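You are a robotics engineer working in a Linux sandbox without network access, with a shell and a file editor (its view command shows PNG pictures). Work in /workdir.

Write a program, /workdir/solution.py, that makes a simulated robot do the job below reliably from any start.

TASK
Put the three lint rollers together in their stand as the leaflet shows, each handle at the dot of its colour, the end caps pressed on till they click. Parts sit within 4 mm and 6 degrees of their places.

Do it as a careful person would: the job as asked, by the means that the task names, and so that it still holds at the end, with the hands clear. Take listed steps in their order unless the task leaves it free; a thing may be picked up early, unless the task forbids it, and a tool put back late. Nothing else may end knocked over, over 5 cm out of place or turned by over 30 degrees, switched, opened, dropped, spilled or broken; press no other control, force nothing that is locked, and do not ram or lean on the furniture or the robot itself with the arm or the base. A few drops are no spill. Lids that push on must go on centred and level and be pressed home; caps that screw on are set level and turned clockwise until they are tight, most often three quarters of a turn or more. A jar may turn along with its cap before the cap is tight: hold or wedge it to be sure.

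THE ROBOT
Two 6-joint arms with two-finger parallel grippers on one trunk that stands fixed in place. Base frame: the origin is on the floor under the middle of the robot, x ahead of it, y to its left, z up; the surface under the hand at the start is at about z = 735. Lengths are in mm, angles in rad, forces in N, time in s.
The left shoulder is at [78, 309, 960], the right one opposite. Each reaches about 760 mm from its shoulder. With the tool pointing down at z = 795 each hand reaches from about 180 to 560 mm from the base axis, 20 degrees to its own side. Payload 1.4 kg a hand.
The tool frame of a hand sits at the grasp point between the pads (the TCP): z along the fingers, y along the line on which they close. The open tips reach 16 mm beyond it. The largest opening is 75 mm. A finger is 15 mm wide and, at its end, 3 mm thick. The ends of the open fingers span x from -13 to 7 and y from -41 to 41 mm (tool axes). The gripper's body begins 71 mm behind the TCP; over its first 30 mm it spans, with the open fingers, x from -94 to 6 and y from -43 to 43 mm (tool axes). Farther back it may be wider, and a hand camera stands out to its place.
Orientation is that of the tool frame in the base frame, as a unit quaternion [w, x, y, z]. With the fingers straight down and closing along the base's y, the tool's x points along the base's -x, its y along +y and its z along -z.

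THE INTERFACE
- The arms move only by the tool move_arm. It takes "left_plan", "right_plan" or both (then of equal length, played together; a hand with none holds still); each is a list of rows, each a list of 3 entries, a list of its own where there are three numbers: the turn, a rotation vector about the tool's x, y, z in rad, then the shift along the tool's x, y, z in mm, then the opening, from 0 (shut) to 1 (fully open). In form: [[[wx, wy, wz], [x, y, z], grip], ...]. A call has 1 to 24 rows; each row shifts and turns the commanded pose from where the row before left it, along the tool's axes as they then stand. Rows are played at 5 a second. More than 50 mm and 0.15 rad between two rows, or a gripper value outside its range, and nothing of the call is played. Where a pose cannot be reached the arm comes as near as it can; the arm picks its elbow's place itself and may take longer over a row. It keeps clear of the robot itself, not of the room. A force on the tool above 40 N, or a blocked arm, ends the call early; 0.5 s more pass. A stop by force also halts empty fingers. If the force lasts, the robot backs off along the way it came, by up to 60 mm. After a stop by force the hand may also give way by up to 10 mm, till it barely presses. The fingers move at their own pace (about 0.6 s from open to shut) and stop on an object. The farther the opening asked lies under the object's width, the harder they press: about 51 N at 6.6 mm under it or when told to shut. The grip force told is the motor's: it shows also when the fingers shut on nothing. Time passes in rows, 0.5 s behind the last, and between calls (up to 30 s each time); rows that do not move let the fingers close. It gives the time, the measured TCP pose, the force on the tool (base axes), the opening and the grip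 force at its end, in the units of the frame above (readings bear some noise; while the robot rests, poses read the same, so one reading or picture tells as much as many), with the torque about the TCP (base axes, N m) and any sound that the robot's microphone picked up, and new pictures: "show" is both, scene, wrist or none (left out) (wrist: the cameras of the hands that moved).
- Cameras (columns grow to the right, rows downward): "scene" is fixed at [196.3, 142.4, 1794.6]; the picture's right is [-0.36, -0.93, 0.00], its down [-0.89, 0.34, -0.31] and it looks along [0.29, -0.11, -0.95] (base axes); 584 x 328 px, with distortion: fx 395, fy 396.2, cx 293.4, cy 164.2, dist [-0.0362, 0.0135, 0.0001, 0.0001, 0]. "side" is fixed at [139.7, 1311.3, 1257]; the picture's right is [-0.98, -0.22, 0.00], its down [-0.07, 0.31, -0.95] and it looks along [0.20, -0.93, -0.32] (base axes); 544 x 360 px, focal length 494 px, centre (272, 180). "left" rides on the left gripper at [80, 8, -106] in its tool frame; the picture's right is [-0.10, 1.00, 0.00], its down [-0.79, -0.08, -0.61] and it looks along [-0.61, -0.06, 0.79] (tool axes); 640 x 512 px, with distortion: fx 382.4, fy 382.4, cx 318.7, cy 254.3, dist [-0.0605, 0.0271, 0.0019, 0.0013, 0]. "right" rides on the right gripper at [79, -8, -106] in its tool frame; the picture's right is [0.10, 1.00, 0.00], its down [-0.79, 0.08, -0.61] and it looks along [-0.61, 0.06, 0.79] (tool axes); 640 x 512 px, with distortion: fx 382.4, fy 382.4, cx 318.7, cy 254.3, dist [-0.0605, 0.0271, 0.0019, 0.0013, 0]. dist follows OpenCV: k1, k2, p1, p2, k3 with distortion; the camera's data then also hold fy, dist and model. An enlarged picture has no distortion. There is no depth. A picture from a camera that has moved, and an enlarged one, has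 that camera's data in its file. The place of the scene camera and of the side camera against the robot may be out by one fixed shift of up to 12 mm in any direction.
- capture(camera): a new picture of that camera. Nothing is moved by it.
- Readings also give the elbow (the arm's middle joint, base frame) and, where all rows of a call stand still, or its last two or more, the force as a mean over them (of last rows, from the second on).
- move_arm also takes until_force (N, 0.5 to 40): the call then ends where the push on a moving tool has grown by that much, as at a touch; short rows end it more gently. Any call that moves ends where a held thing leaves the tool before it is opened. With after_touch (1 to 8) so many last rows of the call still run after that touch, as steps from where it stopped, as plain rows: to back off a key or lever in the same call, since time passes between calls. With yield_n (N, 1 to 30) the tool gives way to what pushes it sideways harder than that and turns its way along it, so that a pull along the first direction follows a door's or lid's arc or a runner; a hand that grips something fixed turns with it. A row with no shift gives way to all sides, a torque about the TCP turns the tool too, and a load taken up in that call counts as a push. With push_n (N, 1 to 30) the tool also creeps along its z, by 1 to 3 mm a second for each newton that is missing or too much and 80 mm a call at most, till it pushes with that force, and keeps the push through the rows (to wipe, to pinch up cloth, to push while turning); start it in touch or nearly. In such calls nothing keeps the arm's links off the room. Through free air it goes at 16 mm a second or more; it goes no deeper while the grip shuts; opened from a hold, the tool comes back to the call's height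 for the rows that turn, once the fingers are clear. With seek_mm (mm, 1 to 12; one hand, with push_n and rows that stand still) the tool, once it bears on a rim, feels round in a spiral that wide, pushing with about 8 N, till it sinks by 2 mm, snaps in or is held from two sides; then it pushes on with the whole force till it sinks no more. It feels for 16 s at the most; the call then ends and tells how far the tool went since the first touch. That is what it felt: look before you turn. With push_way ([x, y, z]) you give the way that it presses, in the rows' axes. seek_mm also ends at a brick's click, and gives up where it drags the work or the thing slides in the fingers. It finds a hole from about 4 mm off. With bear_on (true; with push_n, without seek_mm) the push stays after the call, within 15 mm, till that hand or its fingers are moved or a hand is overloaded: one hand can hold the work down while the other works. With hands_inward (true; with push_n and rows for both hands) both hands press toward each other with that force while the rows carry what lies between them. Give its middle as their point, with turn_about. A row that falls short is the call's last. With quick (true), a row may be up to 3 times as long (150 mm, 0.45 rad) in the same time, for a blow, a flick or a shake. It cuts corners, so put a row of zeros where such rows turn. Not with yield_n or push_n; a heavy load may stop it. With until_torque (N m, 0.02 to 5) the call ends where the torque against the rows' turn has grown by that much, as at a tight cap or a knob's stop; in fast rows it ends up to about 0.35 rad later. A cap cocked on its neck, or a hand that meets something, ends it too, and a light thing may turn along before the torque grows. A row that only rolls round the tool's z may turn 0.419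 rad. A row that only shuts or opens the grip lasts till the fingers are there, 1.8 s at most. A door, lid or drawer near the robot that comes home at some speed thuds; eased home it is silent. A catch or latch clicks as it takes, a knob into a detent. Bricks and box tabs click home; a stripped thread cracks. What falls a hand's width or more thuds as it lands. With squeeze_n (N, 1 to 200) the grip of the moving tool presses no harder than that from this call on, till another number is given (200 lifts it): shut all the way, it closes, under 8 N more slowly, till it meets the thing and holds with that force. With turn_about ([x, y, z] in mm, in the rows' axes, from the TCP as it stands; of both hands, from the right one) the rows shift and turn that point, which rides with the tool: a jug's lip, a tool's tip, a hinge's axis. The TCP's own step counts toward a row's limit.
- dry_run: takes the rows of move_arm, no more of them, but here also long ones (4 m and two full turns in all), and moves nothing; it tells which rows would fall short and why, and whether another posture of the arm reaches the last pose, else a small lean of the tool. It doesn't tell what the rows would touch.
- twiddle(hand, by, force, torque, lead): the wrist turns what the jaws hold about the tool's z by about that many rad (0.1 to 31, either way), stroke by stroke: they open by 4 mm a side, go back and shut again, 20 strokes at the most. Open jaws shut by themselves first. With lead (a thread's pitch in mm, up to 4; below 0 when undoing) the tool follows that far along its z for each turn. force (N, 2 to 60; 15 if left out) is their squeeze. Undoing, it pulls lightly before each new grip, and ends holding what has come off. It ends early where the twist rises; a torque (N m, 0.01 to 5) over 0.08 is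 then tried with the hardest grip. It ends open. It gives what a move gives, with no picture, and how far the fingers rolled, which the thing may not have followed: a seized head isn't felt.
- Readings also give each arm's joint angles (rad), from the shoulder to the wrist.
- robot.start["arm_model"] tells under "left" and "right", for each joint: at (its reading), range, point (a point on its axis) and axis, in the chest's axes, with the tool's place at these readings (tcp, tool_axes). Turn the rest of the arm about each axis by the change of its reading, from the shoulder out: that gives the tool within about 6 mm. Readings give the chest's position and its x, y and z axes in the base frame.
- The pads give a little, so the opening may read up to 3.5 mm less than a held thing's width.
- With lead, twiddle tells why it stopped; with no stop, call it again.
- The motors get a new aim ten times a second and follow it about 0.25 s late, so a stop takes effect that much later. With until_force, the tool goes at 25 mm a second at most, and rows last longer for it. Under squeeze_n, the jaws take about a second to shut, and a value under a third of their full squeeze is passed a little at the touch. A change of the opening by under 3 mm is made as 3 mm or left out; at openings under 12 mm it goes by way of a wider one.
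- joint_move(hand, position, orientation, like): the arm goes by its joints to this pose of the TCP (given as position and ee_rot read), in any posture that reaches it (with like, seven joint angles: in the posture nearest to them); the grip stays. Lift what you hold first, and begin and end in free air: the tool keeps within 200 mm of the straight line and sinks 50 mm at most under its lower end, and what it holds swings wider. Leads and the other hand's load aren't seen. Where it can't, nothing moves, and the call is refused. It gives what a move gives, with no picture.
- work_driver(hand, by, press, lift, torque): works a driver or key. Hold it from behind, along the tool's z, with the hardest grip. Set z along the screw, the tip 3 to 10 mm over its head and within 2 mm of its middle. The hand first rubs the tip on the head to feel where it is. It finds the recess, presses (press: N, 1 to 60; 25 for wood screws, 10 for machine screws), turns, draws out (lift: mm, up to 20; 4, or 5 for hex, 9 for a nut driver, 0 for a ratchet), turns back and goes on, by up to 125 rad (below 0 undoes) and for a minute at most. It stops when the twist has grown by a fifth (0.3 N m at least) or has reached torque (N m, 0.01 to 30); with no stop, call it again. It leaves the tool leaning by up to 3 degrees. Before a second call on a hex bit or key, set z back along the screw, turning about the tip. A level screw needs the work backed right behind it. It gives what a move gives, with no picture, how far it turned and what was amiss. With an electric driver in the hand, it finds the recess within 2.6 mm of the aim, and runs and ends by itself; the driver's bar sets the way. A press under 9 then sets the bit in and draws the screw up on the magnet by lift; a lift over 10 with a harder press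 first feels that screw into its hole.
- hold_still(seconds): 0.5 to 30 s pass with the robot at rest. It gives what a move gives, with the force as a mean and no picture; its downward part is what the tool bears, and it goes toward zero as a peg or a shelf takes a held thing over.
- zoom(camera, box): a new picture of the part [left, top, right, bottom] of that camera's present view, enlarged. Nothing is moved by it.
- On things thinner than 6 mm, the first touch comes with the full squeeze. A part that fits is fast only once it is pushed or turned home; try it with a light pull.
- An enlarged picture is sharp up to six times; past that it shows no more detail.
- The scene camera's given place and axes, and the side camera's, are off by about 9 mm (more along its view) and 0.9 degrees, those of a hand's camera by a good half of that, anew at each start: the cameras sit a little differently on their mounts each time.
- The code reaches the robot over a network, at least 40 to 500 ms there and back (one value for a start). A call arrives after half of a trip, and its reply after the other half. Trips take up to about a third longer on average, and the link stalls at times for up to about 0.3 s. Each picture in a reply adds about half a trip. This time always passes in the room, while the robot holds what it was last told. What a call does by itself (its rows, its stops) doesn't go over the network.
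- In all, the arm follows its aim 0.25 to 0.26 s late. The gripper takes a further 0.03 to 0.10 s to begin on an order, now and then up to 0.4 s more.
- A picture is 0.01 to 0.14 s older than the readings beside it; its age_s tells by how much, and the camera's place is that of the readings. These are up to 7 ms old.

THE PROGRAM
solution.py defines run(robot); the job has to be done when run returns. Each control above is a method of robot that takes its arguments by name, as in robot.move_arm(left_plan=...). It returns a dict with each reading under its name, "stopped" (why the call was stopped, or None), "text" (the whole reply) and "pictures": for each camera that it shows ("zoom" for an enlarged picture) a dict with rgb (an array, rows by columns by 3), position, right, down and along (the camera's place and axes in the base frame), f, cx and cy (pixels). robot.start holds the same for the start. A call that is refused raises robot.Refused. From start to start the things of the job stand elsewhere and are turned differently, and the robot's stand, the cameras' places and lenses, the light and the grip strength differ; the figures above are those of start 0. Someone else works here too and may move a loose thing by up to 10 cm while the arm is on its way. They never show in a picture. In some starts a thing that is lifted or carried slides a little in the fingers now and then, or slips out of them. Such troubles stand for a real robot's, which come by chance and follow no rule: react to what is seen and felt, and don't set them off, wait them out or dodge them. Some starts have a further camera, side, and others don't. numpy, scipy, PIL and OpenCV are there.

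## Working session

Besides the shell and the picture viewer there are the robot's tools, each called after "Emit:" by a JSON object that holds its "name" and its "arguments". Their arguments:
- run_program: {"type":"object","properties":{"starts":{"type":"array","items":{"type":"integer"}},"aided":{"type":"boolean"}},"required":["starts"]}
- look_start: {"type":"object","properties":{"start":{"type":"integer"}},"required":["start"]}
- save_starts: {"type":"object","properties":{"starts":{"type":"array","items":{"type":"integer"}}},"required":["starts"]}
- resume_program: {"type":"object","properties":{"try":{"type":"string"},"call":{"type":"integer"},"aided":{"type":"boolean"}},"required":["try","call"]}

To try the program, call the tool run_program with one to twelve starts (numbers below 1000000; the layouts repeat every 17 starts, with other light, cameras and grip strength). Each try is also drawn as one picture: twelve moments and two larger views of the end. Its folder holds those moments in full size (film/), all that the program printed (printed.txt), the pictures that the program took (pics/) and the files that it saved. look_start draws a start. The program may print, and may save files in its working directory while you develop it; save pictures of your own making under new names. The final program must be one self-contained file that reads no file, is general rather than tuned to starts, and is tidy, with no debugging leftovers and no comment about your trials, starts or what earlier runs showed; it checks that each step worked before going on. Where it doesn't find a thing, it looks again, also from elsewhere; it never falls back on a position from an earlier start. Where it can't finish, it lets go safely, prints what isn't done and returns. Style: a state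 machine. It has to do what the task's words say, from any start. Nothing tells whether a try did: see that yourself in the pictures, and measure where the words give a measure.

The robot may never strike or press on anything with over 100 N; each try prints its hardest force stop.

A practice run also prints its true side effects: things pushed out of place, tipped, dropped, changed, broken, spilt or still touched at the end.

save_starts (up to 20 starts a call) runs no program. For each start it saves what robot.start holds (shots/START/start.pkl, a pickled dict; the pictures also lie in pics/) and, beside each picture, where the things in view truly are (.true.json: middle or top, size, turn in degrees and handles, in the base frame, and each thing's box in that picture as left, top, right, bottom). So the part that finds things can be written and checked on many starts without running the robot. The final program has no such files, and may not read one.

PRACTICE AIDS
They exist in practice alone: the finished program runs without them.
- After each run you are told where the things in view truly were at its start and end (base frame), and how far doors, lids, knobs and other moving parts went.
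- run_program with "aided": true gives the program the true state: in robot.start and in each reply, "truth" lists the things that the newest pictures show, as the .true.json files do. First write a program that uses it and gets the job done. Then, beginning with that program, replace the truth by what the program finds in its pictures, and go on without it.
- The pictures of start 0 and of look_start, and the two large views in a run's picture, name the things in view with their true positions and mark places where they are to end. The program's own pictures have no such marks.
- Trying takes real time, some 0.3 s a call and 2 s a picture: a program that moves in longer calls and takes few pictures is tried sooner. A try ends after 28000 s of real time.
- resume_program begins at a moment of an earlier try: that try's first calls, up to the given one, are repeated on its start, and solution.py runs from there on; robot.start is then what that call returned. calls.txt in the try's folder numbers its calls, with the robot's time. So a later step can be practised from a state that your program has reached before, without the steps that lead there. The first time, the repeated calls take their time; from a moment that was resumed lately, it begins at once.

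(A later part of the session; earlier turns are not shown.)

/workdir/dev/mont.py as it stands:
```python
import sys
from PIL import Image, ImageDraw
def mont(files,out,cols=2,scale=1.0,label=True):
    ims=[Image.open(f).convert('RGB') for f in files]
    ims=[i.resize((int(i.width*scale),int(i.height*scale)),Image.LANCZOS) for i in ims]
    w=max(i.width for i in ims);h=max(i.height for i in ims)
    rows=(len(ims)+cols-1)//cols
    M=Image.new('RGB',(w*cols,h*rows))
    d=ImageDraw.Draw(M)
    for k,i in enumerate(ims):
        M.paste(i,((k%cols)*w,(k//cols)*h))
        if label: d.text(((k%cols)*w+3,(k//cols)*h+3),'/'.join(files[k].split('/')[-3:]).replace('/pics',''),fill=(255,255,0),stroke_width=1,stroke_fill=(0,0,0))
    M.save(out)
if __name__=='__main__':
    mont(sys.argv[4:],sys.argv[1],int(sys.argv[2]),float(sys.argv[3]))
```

Emit:
{"name": "run_program", "arguments": {"starts": [0,20,21,23,25,26,27,29], "aided": true}}

```text
start 0: the program ran to its end; ended at 898 s after 655 calls; force stops 0; side effects: roller handle0 on the floor; picture: runs/040_start0/film.png
truly, at the start (base frame, mm): roller stand middle [540.0, 132.0, 758.0], turned 100.0 degrees; red roller handle middle [515.0, 408.0, 744.0], turned -90.0 degrees; roller spool middle [437.0, 156.0, 774.0], turned 160.0 degrees; sticky refill middle [397.0, -49.0, 772.0], turned -113.0 degrees; yellow roller handle middle [511.0, 469.0, 744.0], turned -86.0 degrees; roller spool middle [403.0, 247.0, 774.0], turned 26.0 degrees; sticky refill middle [356.0, -175.0, 772.0], turned -139.0 degrees; blue roller handle middle [489.0, 329.0, 744.0], turned -80.0 degrees; roller spool middle [485.0, -71.0, 774.0], turned 125.0 degrees; sticky refill middle [651.0, -181.0,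 772.0], turned 52.0 degrees; roller end cap middle [428.0, 74.0, 741.0], turned -88.0 degrees; roller end cap middle [356.0, 47.0, 741.0], turned 1.0 degrees; roller end cap middle [562.0, -148.0, 741.0], turned 170.0 degrees; pot lid middle [425.0, -250.0, 740.0], turned -90.0 degrees; bottle cap middle [425.0, -320.0, 747.0], turned -90.0 degrees; pot lid middle [500.0, -250.0, 740.0], turned -90.0 degrees
truly, at the end (base frame, mm): roller stand middle [540.0, 132.0, 758.0], turned 100.0 degrees; red roller handle middle [479.0, 327.0, 9.0], turned -124.0 degrees; roller spool middle [533.0, 131.0, 864.0], turned -175.0 degrees; sticky refill middle [533.0, 131.0, 865.0], turned -60.0 degrees; yellow roller handle middle [532.0, 131.0, 828.0], turned -81.0 degrees; roller spool middle [521.0, 201.0, 864.0], turned 8.0 degrees; sticky refill middle [356.0, -175.0, 772.0], turned -139.0 degrees; blue roller handle middle [521.0, 202.0, 828.0], turned -82.0 degrees; roller spool middle [485.0, -71.0, 774.0], turned 125.0 degrees; sticky refill middle [522.0, 201.0, 865.0], turned 122.0 degrees; roller end cap middle [532.0, 131.0, 911.0], turned -47.0 degrees; roller end cap middle [521.0, 202.0, 911.0], turned 71.0 degrees; roller end cap middle [562.0, -148.0, 741.0], turned 170.0 degrees; toothbrush handle middle [410.0, -610.0, 770.0], turned -90.0 degrees; lip balm middle [405.0, -680.0, 766.0], turned -90.0 degrees; night cream pot middle [405.0, -463.0, 750.0], turned -90.0 degrees
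Trouble: the handle is not where it was put
Trouble: the handle has slipped out of the fingers
Trouble: the handle has slipped out of the fingers
Trouble: there is no way to take a handle
Trouble: there is no way to take a handle
Trouble: there is no way to take a handle
Trouble: there is no way to take a handle
Trouble: there is no way to take a handle
Not done: handle of roller 1, spool of roller 1, refill of roller 1, cap of roller 1

start 20: the program ran to its end; ended at 714 s after 547 calls; force stops 0; side effects: none; picture: runs/040_start20/film.png
truly, at the start (base frame, mm): roller stand middle [485.0, 210.0, 758.0], turned -90.0 degrees; red roller handle middle [476.0, 458.0, 744.0], turned -91.0 degrees; roller spool middle [399.0, 320.0, 774.0], turned 65.0 degrees; sticky refill middle [395.0, 226.0, 772.0], turned 161.0 degrees; yellow roller handle middle [477.0, 524.0, 744.0], turned -91.0 degrees; roller spool middle [559.0, 260.0, 774.0], turned -91.0 degrees; sticky refill middle [438.0, -96.0, 772.0], turned 146.0 degrees; blue roller handle middle [477.0, 387.0, 744.0], turned -87.0 degrees; roller spool middle [311.0, 189.0, 774.0], turned 163.0 degrees; sticky refill middle [611.0, -146.0, 772.0], turned -160.0 degrees; roller end cap middle [399.0, 143.0, 741.0], turned 32.0 degrees; roller end cap middle [312.0, 72.0, 741.0], turned 119.0 degrees; roller end cap middle [359.0, -53.0, 741.0], turned -33.0 degrees; pot lid middle [375.0, -200.0, 740.0], turned -90.0 degrees; pot lid middle [450.0, -200.0, 740.0], turned -90.0 degrees; bottle cap middle [375.0, -270.0, 747.0], turned -90.0 degrees
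truly, at the end (base frame, mm): roller stand middle [485.0, 210.0, 758.0], turned -90.0 degrees; red roller handle middle [335.0, 127.0, 744.0], turned 45.0 degrees; roller spool middle [492.0, 139.0, 864.0], turned 52.0 degrees; sticky refill middle [493.0, 210.0, 865.0], turned 160.0 degrees; yellow roller handle middle [493.0, 211.0, 828.0], turned -90.0 degrees; roller spool middle [493.0, 211.0, 864.0], turned -94.0 degrees; sticky refill middle [492.0, 138.0, 865.0], turned 133.0 degrees; blue roller handle middle [492.0, 139.0, 828.0], turned -90.0 degrees; roller spool middle [311.0, 189.0, 774.0], turned 163.0 degrees; sticky refill middle [611.0, -146.0, 772.0], turned -160.0 degrees; roller end cap middle [493.0, 211.0, 911.0], turned 17.0 degrees; roller end cap middle [492.0, 139.0, 911.0], turned -120.0 degrees; roller end cap middle [359.0, -53.0, 741.0], turned -33.0 degrees; toothbrush handle middle [360.0, -560.0, 770.0], turned -90.0 degrees; lip balm middle [355.0, -630.0, 766.0], turned -90.0 degrees; night cream pot middle [355.0, -413.0, 750.0], turned -90.0 degrees
Trouble: a pose is out of the left arm's reach
Trouble: the handle is not where it was put
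Trouble: there is no way to take a handle
Trouble: there is no way to take a handle
Trouble: there is no way to take a handle
Trouble: there is no way to take a handle
Not done: handle of roller 1, spool of roller 1, refill of roller 1, cap of roller 1

start 21: the program ran to its end; ended at 1022 s after 534 calls; force stops 0; side effects: none; picture: runs/040_start21/film.png
truly, at the start (base frame, mm): roller stand middle [460.0, 251.0, 758.0], turned 43.0 degrees; red roller handle middle [495.0, 461.0, 744.0], turned -93.0 degrees; roller spool middle [302.0, 287.0, 774.0], turned -21.0 degrees; sticky refill middle [479.0, -69.0, 772.0], turned 29.0 degrees; yellow roller handle middle [487.0, 518.0, 744.0], turned -93.0 degrees; roller spool middle [321.0, 405.0, 774.0], turned 117.0 degrees; sticky refill middle [536.0, 1.0, 772.0], turned -102.0 degrees; blue roller handle middle [468.0, 395.0, 744.0], turned -91.0 degrees; roller spool middle [297.0, -14.0, 774.0], turned -30.0 degrees; sticky refill middle [452.0, 18.0, 772.0], turned 137.0 degrees; roller end cap middle [456.0, 108.0, 741.0], turned 179.0 degrees; roller end cap middle [332.0, 58.0, 741.0], turned -19.0 degrees; roller end cap middle [389.0, -75.0, 741.0], turned 51.0 degrees; pot lid middle [375.0, -200.0, 740.0], turned -90.0 degrees; bottle cap middle [375.0, -270.0, 747.0], turned -90.0 degrees; pot lid middle [450.0, -200.0, 740.0], turned -90.0 degrees
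truly, at the end (base frame, mm): roller stand middle [460.0, 251.0, 758.0], turned 43.0 degrees; red roller handle middle [402.0, 207.0, 828.0], turned -136.0 degrees; roller spool middle [402.0, 207.0, 864.0], turned 32.0 degrees; sticky refill middle [508.0, 306.0, 865.0], turned 73.0 degrees; yellow roller handle middle [455.0, 257.0, 828.0], turned -137.0 degrees; roller spool middle [455.0, 256.0, 864.0], turned 37.0 degrees; sticky refill middle [455.0, 256.0, 865.0], turned -61.0 degrees; blue roller handle middle [507.0, 306.0, 828.0], turned -138.0 degrees; roller spool middle [508.0, 307.0, 864.0], turned 56.0 degrees; sticky refill middle [402.0, 206.0, 865.0], turned 149.0 degrees; roller end cap middle [402.0, 207.0, 911.0], turned -169.0 degrees; roller end cap middle [455.0, 257.0, 911.0], turned 38.0 degrees; roller end cap middle [507.0, 306.0, 911.0], turned 138.0 degrees; toothbrush handle middle [360.0, -560.0, 770.0], turned -90.0 degrees; lip balm middle [355.0, -630.0, 766.0], turned -90.0 degrees; night cream pot middle [355.0, -413.0, 750.0], turned -90.0 degrees
All three rollers are together in their stand.

start 23: the program ran to its end; ended at 1016 s after 644 calls; force stops 0; side effects: none; picture: runs/040_start23/film.png
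truly, at the start (base frame, mm): roller stand middle [465.0, 294.0, 758.0], turned -79.0 degrees; red roller handle middle [410.0, 512.0, 744.0], turned -88.0 degrees; roller spool middle [269.0, 319.0, 774.0], turned 161.0 degrees; sticky refill middle [363.0, 127.0, 772.0], turned -70.0 degrees; yellow roller handle middle [418.0, 571.0, 744.0], turned -88.0 degrees; roller spool middle [315.0, -86.0, 774.0], turned 91.0 degrees; sticky refill middle [268.0, 178.0, 772.0], turned 119.0 degrees; blue roller handle middle [385.0, 457.0, 744.0], turned -90.0 degrees; roller spool middle [243.0, 424.0, 774.0], turned 145.0 degrees; sticky refill middle [455.0, 83.0, 772.0], turned 46.0 degrees; roller end cap middle [355.0, 261.0, 741.0], turned -94.0 degrees; roller end cap middle [461.0, 4.0, 741.0], turned -79.0 degrees; roller end cap middle [289.0, 70.0, 741.0], turned 115.0 degrees; pot lid middle [325.0, -150.0, 740.0], turned -90.0 degrees; pot lid middle [400.0, -150.0, 740.0], turned -90.0 degrees; bottle cap middle [325.0, -220.0, 747.0], turned -90.0 degrees
truly, at the end (base frame, mm): roller stand middle [465.0, 294.0, 758.0], turned -79.0 degrees; red roller handle middle [458.0, 366.0, 828.0], turned -79.0 degrees; roller spool middle [459.0, 366.0, 864.0], turned 97.0 degrees; sticky refill middle [459.0, 367.0, 865.0], turned -29.0 degrees; yellow roller handle middle [473.0, 295.0, 828.0], turned -79.0 degrees; roller spool middle [488.0, 225.0, 864.0], turned 179.0 degrees; sticky refill middle [488.0, 225.0, 865.0], turned 158.0 degrees; blue roller handle middle [487.0, 225.0, 828.0], turned -78.0 degrees; roller spool middle [473.0, 296.0, 864.0], turned 66.0 degrees; sticky refill middle [473.0, 296.0, 865.0], turned 87.0 degrees; roller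 end cap middle [487.0, 225.0, 911.0], turned -97.0 degrees; roller end cap middle [473.0, 295.0, 911.0], turned -39.0 degrees; roller end cap middle [458.0, 366.0, 911.0], turned -158.0 degrees; lip balm middle [305.0, -580.0, 766.0], turned -90.0 degrees; toothbrush handle middle [310.0, -510.0, 770.0], turned -90.0 degrees; night cream pot middle [305.0, -363.0, 750.0], turned -90.0 degrees
Trouble: the handle has slipped out of the fingers
Trouble: the handle has slipped out of the fingers
Trouble: the cap has slipped out of the fingers
All three rollers are together in their stand.

start 25: the program ran to its end; ended at 914 s after 647 calls; force stops 0; side effects: none; picture: runs/040_start25/film.png
truly, at the start (base frame, mm): roller stand middle [480.0, 133.0, 758.0], turned -96.0 degrees; red roller handle middle [476.0, 358.0, 744.0], turned -92.0 degrees; roller spool middle [309.0, 314.0, 774.0], turned -113.0 degrees; sticky refill middle [378.0, 125.0, 772.0], turned 101.0 degrees; yellow roller handle middle [482.0, 424.0, 744.0], turned -90.0 degrees; roller spool middle [312.0, 58.0, 774.0], turned 55.0 degrees; sticky refill middle [493.0, -165.0, 772.0], turned -2.0 degrees; blue roller handle middle [457.0, 295.0, 744.0], turned -92.0 degrees; roller spool middle [319.0, -148.0, 774.0], turned -83.0 degrees; sticky refill middle [517.0, -81.0, 772.0], turned 2.0 degrees; roller end cap middle [383.0, -85.0, 741.0], turned 58.0 degrees; roller end cap middle [421.0, -199.0, 741.0], turned 80.0 degrees; roller end cap middle [297.0, -243.0, 741.0], turned -12.0 degrees; pot lid middle [375.0, -300.0, 740.0], turned -90.0 degrees; pot lid middle [450.0, -300.0, 740.0], turned -90.0 degrees; bottle cap middle [375.0, -370.0, 747.0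], turned -90.0 degrees
truly, at the end (base frame, mm): roller stand middle [480.0, 133.0, 758.0], turned -96.0 degrees; red roller handle middle [495.0, 204.0, 828.0], turned -97.0 degrees; roller spool middle [488.0, 131.0, 864.0], turned -59.0 degrees; sticky refill middle [496.0, 202.0, 865.0], turned 124.0 degrees; yellow roller handle middle [487.0, 131.0, 828.0], turned -96.0 degrees; roller spool middle [495.0, 203.0, 864.0], turned 91.0 degrees; sticky refill middle [481.0, 61.0, 865.0], turned 24.0 degrees; blue roller handle middle [480.0, 60.0, 828.0], turned -96.0 degrees; roller spool middle [481.0, 60.0, 864.0], turned 28.0 degrees; sticky refill middle [488.0, 131.0, 865.0], turned 25.0 degrees; roller end cap middle [495.0, 203.0, 911.0], turned 95.0 degrees; roller end cap middle [487.0, 131.0, 911.0], turned 118.0 degrees; roller end cap middle [480.0, 60.0, 911.0], turned 51.0 degrees; toothbrush handle middle [360.0, -660.0, 770.0], turned -90.0 degrees; night cream pot middle [355.0, -513.0, 750.0], turned -90.0 degrees; lip balm middle [355.0, -730.0, 766.0], turned -90.0 degrees
Trouble: a pose is out of the left arm's reach
Trouble: no free way for the left arm
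Trouble: no free way for the left arm
All three rollers are together in their stand.

start 26: the program ran to its end; ended at 1036 s after 690 calls; force stops 0; side effects: none; picture: runs/040_start26/film.png
truly, at the start (base frame, mm): roller stand middle [443.0, 200.0, 758.0], turned -114.0 degrees; red roller handle middle [364.0, 452.0, 744.0], turned -92.0 degrees; roller spool middle [276.0, 213.0, 774.0], turned 118.0 degrees; sticky refill middle [479.0, 20.0, 772.0], turned -123.0 degrees; yellow roller handle middle [386.0, 512.0, 744.0], turned -92.0 degrees; roller spool middle [243.0, 12.0, 774.0], turned -140.0 degrees; sticky refill middle [409.0, 13.0, 772.0], turned 55.0 degrees; blue roller handle middle [328.0, 395.0, 744.0], turned -88.0 degrees; roller spool middle [318.0, 104.0, 774.0], turned 79.0 degrees; sticky refill middle [416.0, -137.0, 772.0], turned -139.0 degrees; roller end cap middle [248.0, 91.0, 741.0], turned 21.0 degrees; roller end cap middle [261.0, -56.0, 741.0], turned 144.0 degrees; roller end cap middle [379.0, -68.0, 741.0], turned -9.0 degrees; pot lid middle [325.0, -200.0, 740.0], turned -90.0 degrees; pot lid middle [400.0, -200.0, 740.0], turned -90.0 degrees; bottle cap middle [325.0, -270.0, 747.0], turned -90.0 degrees
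truly, at the end (base frame, mm): roller stand middle [443.0, 200.0, 758.0], turned -114.0 degrees; red roller handle middle [479.0, 264.0, 828.0], turned -115.0 degrees; roller spool middle [450.0, 197.0, 864.0], turned -179.0 degrees; sticky refill middle [479.0, 263.0, 865.0], turned -118.0 degrees; yellow roller handle middle [450.0, 197.0, 828.0], turned -114.0 degrees; roller spool middle [421.0, 131.0, 864.0], turned -72.0 degrees; sticky refill middle [450.0, 198.0, 865.0], turned 78.0 degrees; blue roller handle middle [421.0, 131.0, 828.0], turned -115.0 degrees; roller spool middle [479.0, 264.0, 864.0], turned 144.0 degrees; sticky refill middle [421.0, 130.0, 865.0], turned -88.0 degrees; roller end cap middle [479.0, 264.0, 911.0], turned 102.0 degrees; roller end cap middle [421.0, 131.0, 911.0], turned -164.0 degrees; roller end cap middle [450.0, 197.0, 911.0], turned 27.0 degrees; toothbrush handle middle [310.0, -560.0, 770.0], turned -90.0 degrees; lip balm middle [305.0, -630.0, 766.0], turned -90.0 degrees; night cream pot middle [305.0, -413.0, 750.0], turned -90.0 degrees
Trouble: a handle is not where it was
Trouble: the handle has slipped out of the fingers
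Trouble: the handle has slipped out of the fingers
All three rollers are together in their stand.

start 27: the program ran to its end; ended at 711 s after 519 calls; force stops 0; side effects: none; picture: runs/040_start27/film.png
truly, at the start (base frame, mm): roller stand middle [503.0, 205.0, 758.0], turned -73.0 degrees; red roller handle middle [457.0, 456.0, 744.0], turned -93.0 degrees; roller spool middle [309.0, 345.0, 774.0], turned -5.0 degrees; sticky refill middle [552.0, 36.0, 772.0], turned -154.0 degrees; yellow roller handle middle [482.0, 521.0, 744.0], turned -90.0 degrees; roller spool middle [301.0, 476.0, 774.0], turned 71.0 degrees; sticky refill middle [322.0, -128.0, 772.0], turned -2.0 degrees; blue roller handle middle [480.0, 379.0, 744.0], turned -91.0 degrees; roller spool middle [305.0, 214.0, 774.0], turned -77.0 degrees; sticky refill middle [444.0, -70.0, 772.0], turned -167.0 degrees; roller end cap middle [319.0, 143.0, 741.0], turned 64.0 degrees; roller end cap middle [384.0, 92.0, 741.0], turned -33.0 degrees; roller end cap middle [355.0, -47.0, 741.0], turned -155.0 degrees; pot lid middle [375.0, -200.0, 740.0], turned -90.0 degrees; bottle cap middle [375.0, -270.0, 747.0], turned -90.0 degrees; pot lid middle [450.0, -200.0, 740.0], turned -90.0 degrees
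truly, at the end (base frame, mm): roller stand middle [503.0, 205.0, 758.0], turned -73.0 degrees; red roller handle middle [489.0, 277.0, 828.0], turned -73.0 degrees; roller spool middle [511.0, 207.0, 864.0], turned 56.0 degrees; sticky refill middle [491.0, 277.0, 865.0], turned -152.0 degrees; yellow roller handle middle [511.0, 207.0, 828.0], turned -73.0 degrees; roller spool middle [532.0, 139.0, 864.0], turned -16.0 degrees; sticky refill middle [531.0, 138.0, 865.0], turned 14.0 degrees; blue roller handle middle [531.0, 139.0, 828.0], turned -73.0 degrees; roller spool middle [490.0, 277.0, 864.0], turned -73.0 degrees; sticky refill middle [511.0, 206.0, 865.0], turned -166.0 degrees; roller end cap middle [511.0, 207.0, 911.0], turned 156.0 degrees; roller end cap middle [489.0, 277.0, 911.0], turned -15.0 degrees; roller end cap middle [531.0, 139.0, 911.0], turned -92.0 degrees; toothbrush handle middle [360.0, -560.0, 770.0], turned -90.0 degrees; lip balm middle [355.0, -630.0, 766.0], turned -90.0 degrees; night cream pot middle [355.0, -413.0, 750.0], turned -90.0 degrees
All three rollers are together in their stand.

start 29: the program ran to its end; ended at 844 s after 613 calls; force stops 0; side effects: none; picture: runs/040_start29/film.png
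truly, at the start (base frame, mm): roller stand middle [411.0, 230.0, 758.0], turned -101.0 degrees; red roller handle middle [355.0, 457.0, 744.0], turned -87.0 degrees; roller spool middle [220.0, 330.0, 774.0], turned -168.0 degrees; sticky refill middle [452.0, -31.0, 772.0], turned -165.0 degrees; yellow roller handle middle [360.0, 519.0, 744.0], turned -93.0 degrees; roller spool middle [218.0, 487.0, 774.0], turned -178.0 degrees; sticky refill middle [346.0, -94.0, 772.0], turned -21.0 degrees; blue roller handle middle [347.0, 391.0, 744.0], turned -92.0 degrees; roller spool middle [289.0, 278.0, 774.0], turned -43.0 degrees; sticky refill middle [346.0, -8.0, 772.0], turned -180.0 degrees; roller end cap middle [297.0, 78.0, 741.0], turned -154.0 degrees; roller end cap middle [204.0, -103.0, 741.0], turned -101.0 degrees; roller end cap middle [268.0, -36.0, 741.0], turned 170.0 degrees; pot lid middle [275.0, -200.0, 740.0], turned -90.0 degrees; pot lid middle [350.0, -200.0, 740.0], turned -90.0 degrees; lint roller leaflet middle [591.0, 210.0, 868.0], turned -90.0 degrees
truly, at the end (base frame, mm): roller stand middle [411.0, 230.0, 758.0], turned -101.0 degrees; red roller handle middle [433.0, 300.0, 828.0], turned -101.0 degrees; roller spool middle [213.0, 77.0, 774.0], turned -180.0 degrees; sticky refill middle [420.0, 228.0, 865.0], turned -132.0 degrees; yellow roller handle middle [419.0, 229.0, 828.0], turned -102.0 degrees; roller spool middle [420.0, 229.0, 864.0], turned 162.0 degrees; sticky refill middle [346.0, -94.0, 772.0], turned -21.0 degrees; blue roller handle middle [405.0, 159.0, 828.0], turned -102.0 degrees; roller spool middle [433.0, 300.0, 864.0], turned 41.0 degrees; sticky refill middle [434.0, 300.0, 865.0], turned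 -147.0 degrees; roller end cap middle [433.0, 300.0, 911.0], turned -91.0 degrees; roller end cap middle [204.0, -103.0, 741.0], turned -101.0 degrees; roller end cap middle [419.0, 229.0, 911.0], turned -95.0 degrees; toothbrush handle middle [260.0, -560.0, 770.0], turned -90.0 degrees; lip balm middle [255.0, -630.0, 766.0], turned -90.0 degrees; night cream pot middle [255.0, -413.0, 750.0], turned -90.0 degrees
Trouble: the handle has slipped out of the fingers
Trouble: a spool is not where it was
Trouble: a spool is not where it was
Trouble: a spool is not where it was
Trouble: a spool is not where it was
Trouble: a spool is not where it was
Trouble: a spool is not where it was
Not done: spool of roller 3, refill of roller 3, cap of roller 3
```

```bash
cd /workdir; cat dev/show.sh dev/ctx.sh; grep -n "TROUBLE" runs/040_start0/dev.txt | head -20; sed -n 1,140p runs/040_start0/dev.txt | cut -c1-210
```

```text
#!/bin/bash
# show.sh [run] : condensed log
d=${1:-$(ls -d /workdir/runs/* | tail -1)}; [ -d "$d" ] || d=$(ls -d /workdir/runs/$1* | tail -1)
grep -v -E "^ +v[0-9]+ \w+ True \[[^]]*\] \[ *-?[0-9.]+ +-?[0-9.]+ +-?[0-9.]+ +-?[0-9.]+ +-?[0-9.]+ +-?[0-9.]+ *\]$" $d/dev.txt | grep -v "^   find" | tr -s ' ' | sed 's/; the commanded pose now.*//' | cut -c1-175
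#!/bin/bash
# ctx.sh run from to : condensed log between call numbers
bash /workdir/dev/show.sh $1 | awk -v a=$2 -v b=$3 '{if (match($0,/^ ?#[0-9]+/)) {s=substr($0,RSTART,RLENGTH); gsub(/[ #]/,"",s); n=s+0} if (n>=a && n<=b) print}' | grep -v pinch | sed -E 's/ F \[[^]]*\]//; s/ t[0-9.]+ / /' | cut -c1-${4:-150}
115:!!!! TROUBLE the handle is not where it was put
142:!!!! TROUBLE the handle has slipped out of the fingers
169:!!!! TROUBLE the handle has slipped out of the fingers
247:!!!! TROUBLE there is no way to take a handle
284:!!!! TROUBLE there is no way to take a handle
299:!!!! TROUBLE there is no way to take a handle
314:!!!! TROUBLE there is no way to take a handle
329:!!!! TROUBLE there is no way to take a handle
#0 t0 SURVEY l [ 276.  442. 1011.] p1 o 75.00 g 0.10 F [-0.6 -0.8  0.2] 
   find stand0 True [555. 147. 758.] [0.99 0.58 0.56 0.34 0.29]
   find leaflet0 True [715. 182. 867.] [1.   1.   0.64 0.64 0.63]
   find handle0 True [522. 484. 744.] [0.96 0.95 0.88 0.61 0.61]
   find handle1 True [501. 345. 744.] [0.96 0.96 0.88 0.65 0.35]
   find handle2 True [527. 423. 744.] [0.9  0.64 0.33 0.33 0.3 ]
   find spool0 True [450. 170. 774.] [0.97 0.97 0.96 0.43 0.38]
   find spool1 True [498. -57. 774.] [0.97 0.96 0.42 0.35 0.35]
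   find spool2 True [414. 260. 774.] [0.96 0.42 0.37 0.22 0.  ]
   find refill0 True [ 370. -162.  773.] [0.91 0.9  0.83 0.43 0.42]
   find refill1 True [410. -36. 773.] [0.9  0.83 0.44 0.42 0.38]
   find refill2 True [ 664. -166.  773.] [0.83 0.42 0.37 0.3  0.28]
   find cap0 True [441.  88. 741.] [0.98 0.97 0.95 0.81 0.57]
   find cap1 True [ 575. -133.  741.] [0.98 0.95 0.8  0.57 0.41]
   find cap2 True [369.  60. 741.] [0.95 0.8  0.57 0.41 0.  ]
#20 t7.3 CHOOSE l [ 178.  561. 1007.] p15 o 75.00 g 0.20 F [1.4 2.  0.7] 
   plan handle1 [501. 343. 744.] 49.21 left pitch 15 yaw 10  cpu 0.22
#20 t7.3 CALIBRATE handle1 l [ 178.  561. 1007.] p15 o 75.00 g 0.20 F [1.4 2.  0.7] 
     v23 fingers True [71 0.96 u0.85 s7] [ 10.7  -0.4 -10.9   1.1  -0.2   0.3]
     v23 stand0 True [252 1.00 u0.95 s2] [  5.4  23.5 -12.6   2.2  -2.7  -0.9]
     v24 handle1 True [56 1.00 u1.00 s1] [-0.   1.1 -0.8  0.2  0.2  0.1]
     v24 handle2 True [44 1.00 u1.00 s0] [ 0.1  0.   0.1 -0.1 -0.1  0. ]
     v24 spool0 True [44 0.94 u0.84 s0] [ 0.1 -0.1 -0.3  0.  -0.1 -0.9]
     v24 spool1 True [117 0.90 u0.72 s0] [ 0.  -0.1  0.1 -0.1  0.   0.4]
     v24 refill1 True [140 0.92 u0.78 s0] [-0.   0.   0.2 -0.1  0.  -1.2]
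     v24 refill2 True [112 0.98 u0.94 s2] [ 0.   0.  -0.7 -0.   0.1  1. ]
     v24 cap0 True [41 0.95 u0.86 s0] [ 0.1  0.  -0.  -0.   0.   2.9]
     v24 cap1 True [71 0.96 u0.92 s2] [ 0.1  0.1 -0.2 -0.  -0.  -0.2]
     v27 fingers True [74 1.00 u1.00 s1] [ 0.  -0.1  0.1  0.   0.1 -0.1]
     v27 stand0 True [255 1.00 u0.97 s2] [-1.4 -0.5  0.8  0.1  0.  -0.1]
     v28 handle1 True [130 0.99 u0.96 s1] [-0.   0.2 -0.2  0.1  0.1 -0. ]
     v28 handle2 True [59 1.00 u1.00 s1] [ 0.   0.   0.1  0.1 -0.1 -0. ]
     v28 spool0 True [66 0.99 u0.95 s0] [ 0.1 -0.  -0.   0.   0.  -0.4]
     v28 spool1 True [108 0.83 u0.49 s0] [ 0.1 -0.1  0.  -0.1  0.  -0.3]
     v28 refill2 True [161 0.99 u0.97 s1] [-0.1 -0.  -0.3 -0.   0.  -1.8]
     v28 cap0 True [34 1.00 u1.00 s0] [ 0.  -0.   0.   0.  -0.  -2.4]
     v28 cap1 True [61 0.97 u0.91 s1] [ 0.1  0.1 -0.1 -0.1 -0.1 -3.4]
#28 t38.0 CHOOSE handle1 l [435. 141. 956.] p19 o 75.00 g 0.10 F [-1.6  2.  -0.8] 
   plan handle1 [501. 340. 744.] 49.16 left pitch 15 yaw 10  cpu 0.23
#28 t38.0 FETCH handle1 l [435. 141. 956.] p19 o 75.00 g 0.10 F [-1.6  2.  -0.8] 
     v31 handle1 True [183 0.99 u0.98 s1] [ 0.2 -0.3  1.1  0.1 -0.   0.1]
     v31 handle0 True [177 0.91 u0.86 s4] [-0.   0.6 -0.3 -0.1  0.3  0.1]
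     v31 handle2 True [179 0.91 u0.80 s0] [ 0.   0.1 -0.   0.   0.  -0. ]
     v34 fingers True [71 0.99 u0.95 s2] [-0.1 -0.   0.1  0.   0.1 -0. ]
     v34 handle1 True [81 1.00 u1.00 s4] [ 2.5  0.2 -0.2 -0.1  0.2  0. ]
     v36 handle1 True [84 1.00 u1.00 s1] [ 0.  -0.2  0.7 -0.1 -0.1  0. ]
   settle True 2 [-2.4  0.9  3.6] -> [-0.1 -0.1 -0.3]
     v40 handle1 True [80 0.96 u0.85 s14] [-2.2 -0.4  1.  -0.1 -0.3  0.1]
   pinch 7.70 8.50 [0.1, 0.1, 0.1, 0.0]
   pinch 7.55 7.60 [3.2, 3.2, 3.0, 3.6]
   pinch 7.70 7.80 [2.4, 2.1, 2.7, 3.0]
#55 t72.4 RAISE_HANDLE handle1 l [573. 356. 753.] p15 o 7.80 g 3.00 F [-0.8  0.2 -0.2] | in hand [21.1  0.1  4.5] a105 tilt 90.3 true [-12.2 -12.1   0.1]
#58 t84.5 STAND_HANDLE handle1 l [326. 314. 917.] p40 o 6.90 g 51.20 F [ 1.5  0.3 -0.5] | in hand [18.3  0.1 21.8] a40 tilt 0.2 true [-15.8 -10.3  -4.4]
     v59 handle1 True [75 0.96 u0.84 s12] [ -0.6   9.6  -1.6   3.8   0.7 -11.7]
#60 t84.5   watch l [326. 314. 917.] p40 o 6.90 g 51.20 F [ 1.5  0.3 -0.5] | in hand [19.8  0.2 23.1] a44 tilt 4.0 true [-12.   -9.5  -2.6]
#62 t86.3   watch l [319. 312. 917.] p44 o 6.90 g 51.20 F [0.4 1.5 0.1] | in hand [19.8  0.2 23.1] a44 tilt 0.1 true [-12.   -9.2  -3.2]
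#62 t86.3 RELEASE handle1 l [319. 312. 917.] p44 o 6.90 g 51.20 F [0.4 1.5 0.1] | in hand [19.8  0.2 23.1] a44 tilt 0.1 true [-12.   -9.2  -3.2]
#63 t87.8   watch l [324. 311. 909.] p45 o 6.90 g 51.00 F [0.4 1.4 3.8] | in hand [19.8  0.2 23.1] a44 tilt 0.8 true [-13.1  -9.6  -3.7]
     v66 handle1 True [104 0.98 u0.90 s2] [-1.1 -2.2  3.5 -0.4  0.2 -1. ]
#66 t90.6 CHOOSE handle1 l [304. 308. 919.] p44 o 23.70 g 0.10 F [ 0.9  0.  -1.4] 
   plan handle1 [322. 312. 820.] 47.49 left pitch 22 yaw -28  cpu 0.88
#66 t90.6 FETCH handle1 l [304. 308. 919.] p44 o 23.70 g 0.10 F [ 0.9  0.  -1.4] 
     v69 fingers True [61 0.85 u0.65 s2] [-0.1  0.   0.1  0.   0.2 -0. ]
     v69 handle1 True [187 0.97 u0.92 s0] [-0.2 -0.3  0.4  0.1  0.  -0.2]
     v71 handle1 True [178 0.93 u0.65 s3] [ 1.1  0.7 -0.5  0.1 -0.   0.1]
   settle True 0 [-0.8 -1.2 -1.9] -> [-0.8 -1.2 -1.9]
     v73 handle1 True [185 0.95 u0.81 s3] [-1.  -0.2  0.2  0.   0.2 -0.2]
#74 t101.0 LIFT handle1 l [317. 313. 871.] p21 o 6.90 g 51.40 F [0.9 1.7 2.3] | in hand [-5.8  0.  -1.7] a21 tilt 0.2 true [-11.6 -10.1  -0. ]
     v76 handle1 True [125 0.93 u0.66 s0] [-0.8 -0.   0.1 -0.1  0.3 -0.2]
#76 t102.6 BRING handle1 l [318. 313. 905.] p21 o 6.90 g 50.80 F [ 0.1  0.2 -1.1] | in hand [-5.7 -0.  -1.8] a21 tilt 0.6 true [-11.7 -10.4   0.4]
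     v79 stand0 True [179 0.99 u0.88 s7] [ 3.1 -0.4 -0.9  0.1 -0.1  0.3]
     v79 handle1 True [118 0.94 u0.79 s1] [ 0.1 -0.   0.  -0.  -0.1 -0.1]
     v82 stand0 True [179 0.98 u0.81 s2] [-0.6  0.9 -0.2  0.1 -0.  -0.1]
     v82 handle1 True [114 0.90 u0.82 s1] [ 0.1  0.   0.   0.  -0.  -0. ]
#82 t109.3 INSERT handle1 l [528. 215. 943.] p20 o 6.90 g 51.20 F [-2.3  0.3 -0.7] | in hand [-5.7 -0.1 -1.8] a21 tilt 1.3 off [-4.5  0.2] h71.8 true [-13.  -11.5  -0.8]
     v84 stand0 True [182 0.98 u0.89 s1] [-0.1 -0.2 -0.4 -0.  -0.1 -0. ]
     v84 handle1 True [113 0.90 u0.74 s0] [ 0.  0. -0.  0. -0.  0.]
     v86 stand0 True [183 0.97 u0.83 s6] [-1.   0.9  0.   0.1  0.  -0.1]
     v86 handle1 True [115 0.91 u0.75 s0] [ 0.  0. -0.  0.  0.  0.]
   settle True 1 [-0.3  2.   7.2] -> [ 3.1 -0.2  8. ]
#87 t113.4   watch l [533. 215. 921.] p21 o 6.90 g 50.90 F [-0.3  0.5 -0.3] | in hand [-5.7 -0.1 -1.8] a21 tilt 0.4 off [ 3.  -0.2] h50.0 true [-13.1 -12.6  -1.1]
#88 t115.3   watch l [533. 215. 905.] p19 o 6.90 g 50.70 F [-2.9  1.5 -0.2] | in hand [-5.7 -0.1 -1.8] a21 tilt 1.9 off [-0.5  0.8] h34.0 true [-12.8 -12.   -1. ]
#88 t115.3 SEAT handle1 l [533. 215. 905.] p19 o 6.90 g 50.70 F [-2.9  1.5 -0.2] | in hand [-5.7 -0.1 -1.8] a21 tilt 1.9 off [-0.5  0.8] h34.0 true [-12.8 -12.   -1. ]
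#89 t117.3   watch l [530. 214. 880.] p21 o 6.90 g 51.00 F [2.2 0.1 5.5] | in hand [-5.7 -0.1 -1.8] a21 tilt 0.3 off [ 0.3 -0.3] h8.2 true [-13.4 -12.2  -0.3]
#91 t120.7 CHECK handle1 l [508. 217. 929.] p20 o 23.90 g 0.10 F [ 0.7  0.3 -0.3] 
     v94 stand0 True [183 0.99 u0.96 s0] [ 0.5  0.1 -0.2 -0.  -0.1  0. ]
     v94 handle1 True [154 0.94 u0.83 s1] [-0.5 -0.3 -1.1  0.1 -0.1 -0.4]
   sits -1.06
#94 t122.9 CHOOSE handle1 l [468. 163. 995.] p20 o 23.90 g 0.10 F [-0.9  0.1 -0.8] 
   plan handle2 [527. 420. 744.] 48.58 left pitch 22 yaw 1  cpu 0.31
#94 t122.9 FETCH handle2 l [468. 163. 995.] p20 o 23.90 g 0.10 F [-0.9  0.1 -0.8] 
     v97 handle2 True [171 0.94 u0.83 s1] [ 0.6  0.3  0.6  0.1 -0.1  0.1]
     v97 handle0 True [169 0.94 u0.86 s1] [-0.1 -0.2  0.1  0.1  0.1 -0.1]
     v100 fingers True [71 0.99 u0.92 s2] [-0.1 -0.   0.1  0.   0.1 -0. ]
     v100 handle2 True [76 0.88 u0.71 s2] [ 0.7  0.7  1.1 -0.2  0.   0.1]
     v102 handle2 True [55 0.65 u0.23 s3] [74 0.86 u0.74 s1] [ 0.6 -0.5  1.5  0.1 -0.6 -0. ]
   settle True 4 [-3.7 -0.5 -0.2] -> [ 1.   0.7 -0.2]
     v108 handle2 True [54 0.64 u0.29 s4] [69 0.81 u0.73 s2] [-0.9 -1.2  2.2 -0.1  0.5 -0. ]
   settle True 3 [-1.2 -0.   0.8] -> [0.8 0.2 0.4]
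     v112 handle2 True [65 0.78 u0.66 s2] [63 0.76 u0.64 s1] [-0.  -0.9  0.1  0.  -0.1  0. ]
   pinch 7.70 8.10 [0.3, 0.2, 0.1, 0.1]
   pinch 7.55 8.10 [0.0, 0.3, 0.2, 0.6]
   pinch 7.40 7.80 [1.8, 1.5, 1.6, 1.7]
#127 t163.8 RAISE_HANDLE handle2 l [605. 421. 755.] p23 o 7.80 g 1.70 F [-1.8  0.4  1. ] | in hand [23.1 -0.2  2.7] a113 tilt 90.0 true [-14.8 -12.7   0.3]
#131 t176.8 STAND_HANDLE handle2 l [320. 413. 915.] p39 o 6.40 g 51.30 F [ 0.6 -0.3  0.7] | in hand [19.  -0.1 24.9] a40 tilt 1.3 true [-15.  -10.2  -0.7]
     v132 handle2 True [80 0.99 u0.93 s0] [ 0.9  5.5 -1.3  2.  -0.3  1. ]
     v0 handle2 True [49 0.83 u0.36 s1] [49 0.83 u0.35 s0] [-0.1  2.8 -0.7  0.6 -0.1 -0. ]
#133 t176.8   watch l [320. 413. 914.] p39 o 6.40 g 51.30 F [ 0.6 -0.3  0.7] | in hand [20.5  0.  25.3] a43 tilt 3.9 true [-10.9 -10.3   1.1]
     v0 handle2 True [52 0.84 u0.50 s1] [ 0.3  0.3 -0.1 -0.1 -0.1 -0.1]
#135 t178.8   watch l [311. 410. 914.] p41 o 6.40 g 51.70 F [1.5 1.  0. ] | in hand [20.7  0.1 25.1] a42 tilt 1.1 true [-11.2 -10.4   0.8]
#135 t178.8 RELEASE handle2 l [311. 410. 914.] p41 o 6.40 g 51.70 F [1.5 1.  0. ] | in hand [20.7  0.1 25.1] a42 tilt 1.1 true [-11.2 -10.4   0.8]
#136 t180.2   watch l [309. 408. 907.] p42 o 6.40 g 50.80 F [-0.1  0.7  2.6] | in hand [20.7  0.1 25.1] a42 tilt 0.3 true [-10.9 -10.1   0.8]
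   #137 move_arm None | heard: thud, thud
     v139 handle2 False [17 0.15 u0.01 s1] [34 0.24 u0.02 s23] [  1.  -26.6   2.4  -0.3  -0.1  -0.2]
!!!! TROUBLE the handle is not where it was put
#139 t183.6 RECOVER handle2 l [266. 406. 946.] p41 o 24.40 g 0.00 F [ 0.3 -0.5 -2. ] 
#140 t185.5 SURVEY handle2 l [230. 405. 979.] p40 o 24.40 g 0.10 F [ 1.3 -1.4 -1.2] 
     v0 stand0 True [223 1.00 u0.98 s0] [ 0.   0.1  0.2  0.  -0.   0. ]
     v0 handle0 True [191 0.96 u0.91 s0] [ 0.  -0.   0.1  0.  -0.   0. ]
     v0 spool0 True [126 0.97 u0.93 s1] [ 0.1  0.  -0.   0.1  0.   0.1]
     v0 spool1 True [124 0.96 u0.94 s0] [ 0.   0.  -0.  -0.  -0.1 -2. ]
     v0 spool2 True [124 0.96 u0.92 s0] [ 0.   0.1 -0.   0.  -0.1  0.8]
     v0 refill0 True [144 0.88 u0.77 s0] [ 0.   0.   0.1  0.  -0.   2.4]
     v0 refill1 True [148 0.91 u0.78 s0] [-0.   0.1  0.1  0.   0.  -3.9]
     v0 refill2 True [133 0.82 u0.58 s0] [-0.   0.   0.1 -0.  -0.1 -1.9]
     v0 cap0 True [85 0.99 u0.95 s0] [ 0.   0.   0.   0.   0.1 -2.2]
     v0 cap1 True [82 0.95 u0.88 s0] [-0.  -0.  -0.   0.1  0.   2.8]
     v0 cap2 True [81 0.94 u0.87 s1] [-0.   0.   0.   0.   0.1 -7.6]
   find handle2 False [310. 408. 820.] [0.6  0.51 0.47 0.47 0.46]
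#158 t189.4 CHOOSE handle2 l [ 186.  581. 1005.] p18 o 24.40 g 0.00 F [0.  2.8 2.1] 
   plan handle0 [521. 481. 744.] 35.57 left pitch 22 yaw 4  cpu 0.34
#158 t189.4 FETCH handle0 l [ 186.  581. 1005.] p18 o 24.40 g 0.00 F [0.  2.8 2.1] 
     v161 handle0 True [183 0.96 u0.90 s0] [-0.1 -0.2 -0.8  0.1 -0.  -0. ]
     v164 fingers True [72 1.00 u1.00 s1] [ 0.  -0.   0.1  0.   0.  -0. ]
     v164 handle0 True [82 0.92 u0.85 s2] [-0.4  0.8  0.9 -0.2 -0.1  0. ]
     v166 handle0 True [82 0.91 u0.83 s1] [ 0.2  0.4  0.2 -0.1  0.1  0. ]
   settle True 3 [-4.3 -1.8 -1. ] -> [ 0.4  0.8 -0.2]
     v171 handle0 True [72 0.86 u0.74 s3] [-0.3  0.2  0.3 -0.2 -0.3  0. ]
   pinch 7.40 7.60 [3.6, 3.7, 3.3, 3.1]
   pinch 7.55 7.60 [2.4, 2.5, 2.8, 2.5]
```

```bash
cd /workdir && ls runs/040_start0/ | grep -E "map|v013|v005|v006"; python3 dev/mont.py tmp/m.jpg 2 0.9 runs/040_start0/v0132.jpg runs/040_start0/v0139.jpg runs/040_start0/v0059.jpg runs/040_start0/v0066.jpg
```

```text
map0020.jpg
map0158.jpg
map0202.jpg
map0246.jpg
map0343.jpg
map0380.jpg
map0399.jpg
map0418.jpg
map0437.jpg
v0059.jpg
v0059.pkl
v0066.jpg
v0066.pkl
v0069.jpg
v0069.pkl
v0132.jpg
v0132.pkl
v0139.jpg
v0139.pkl
```

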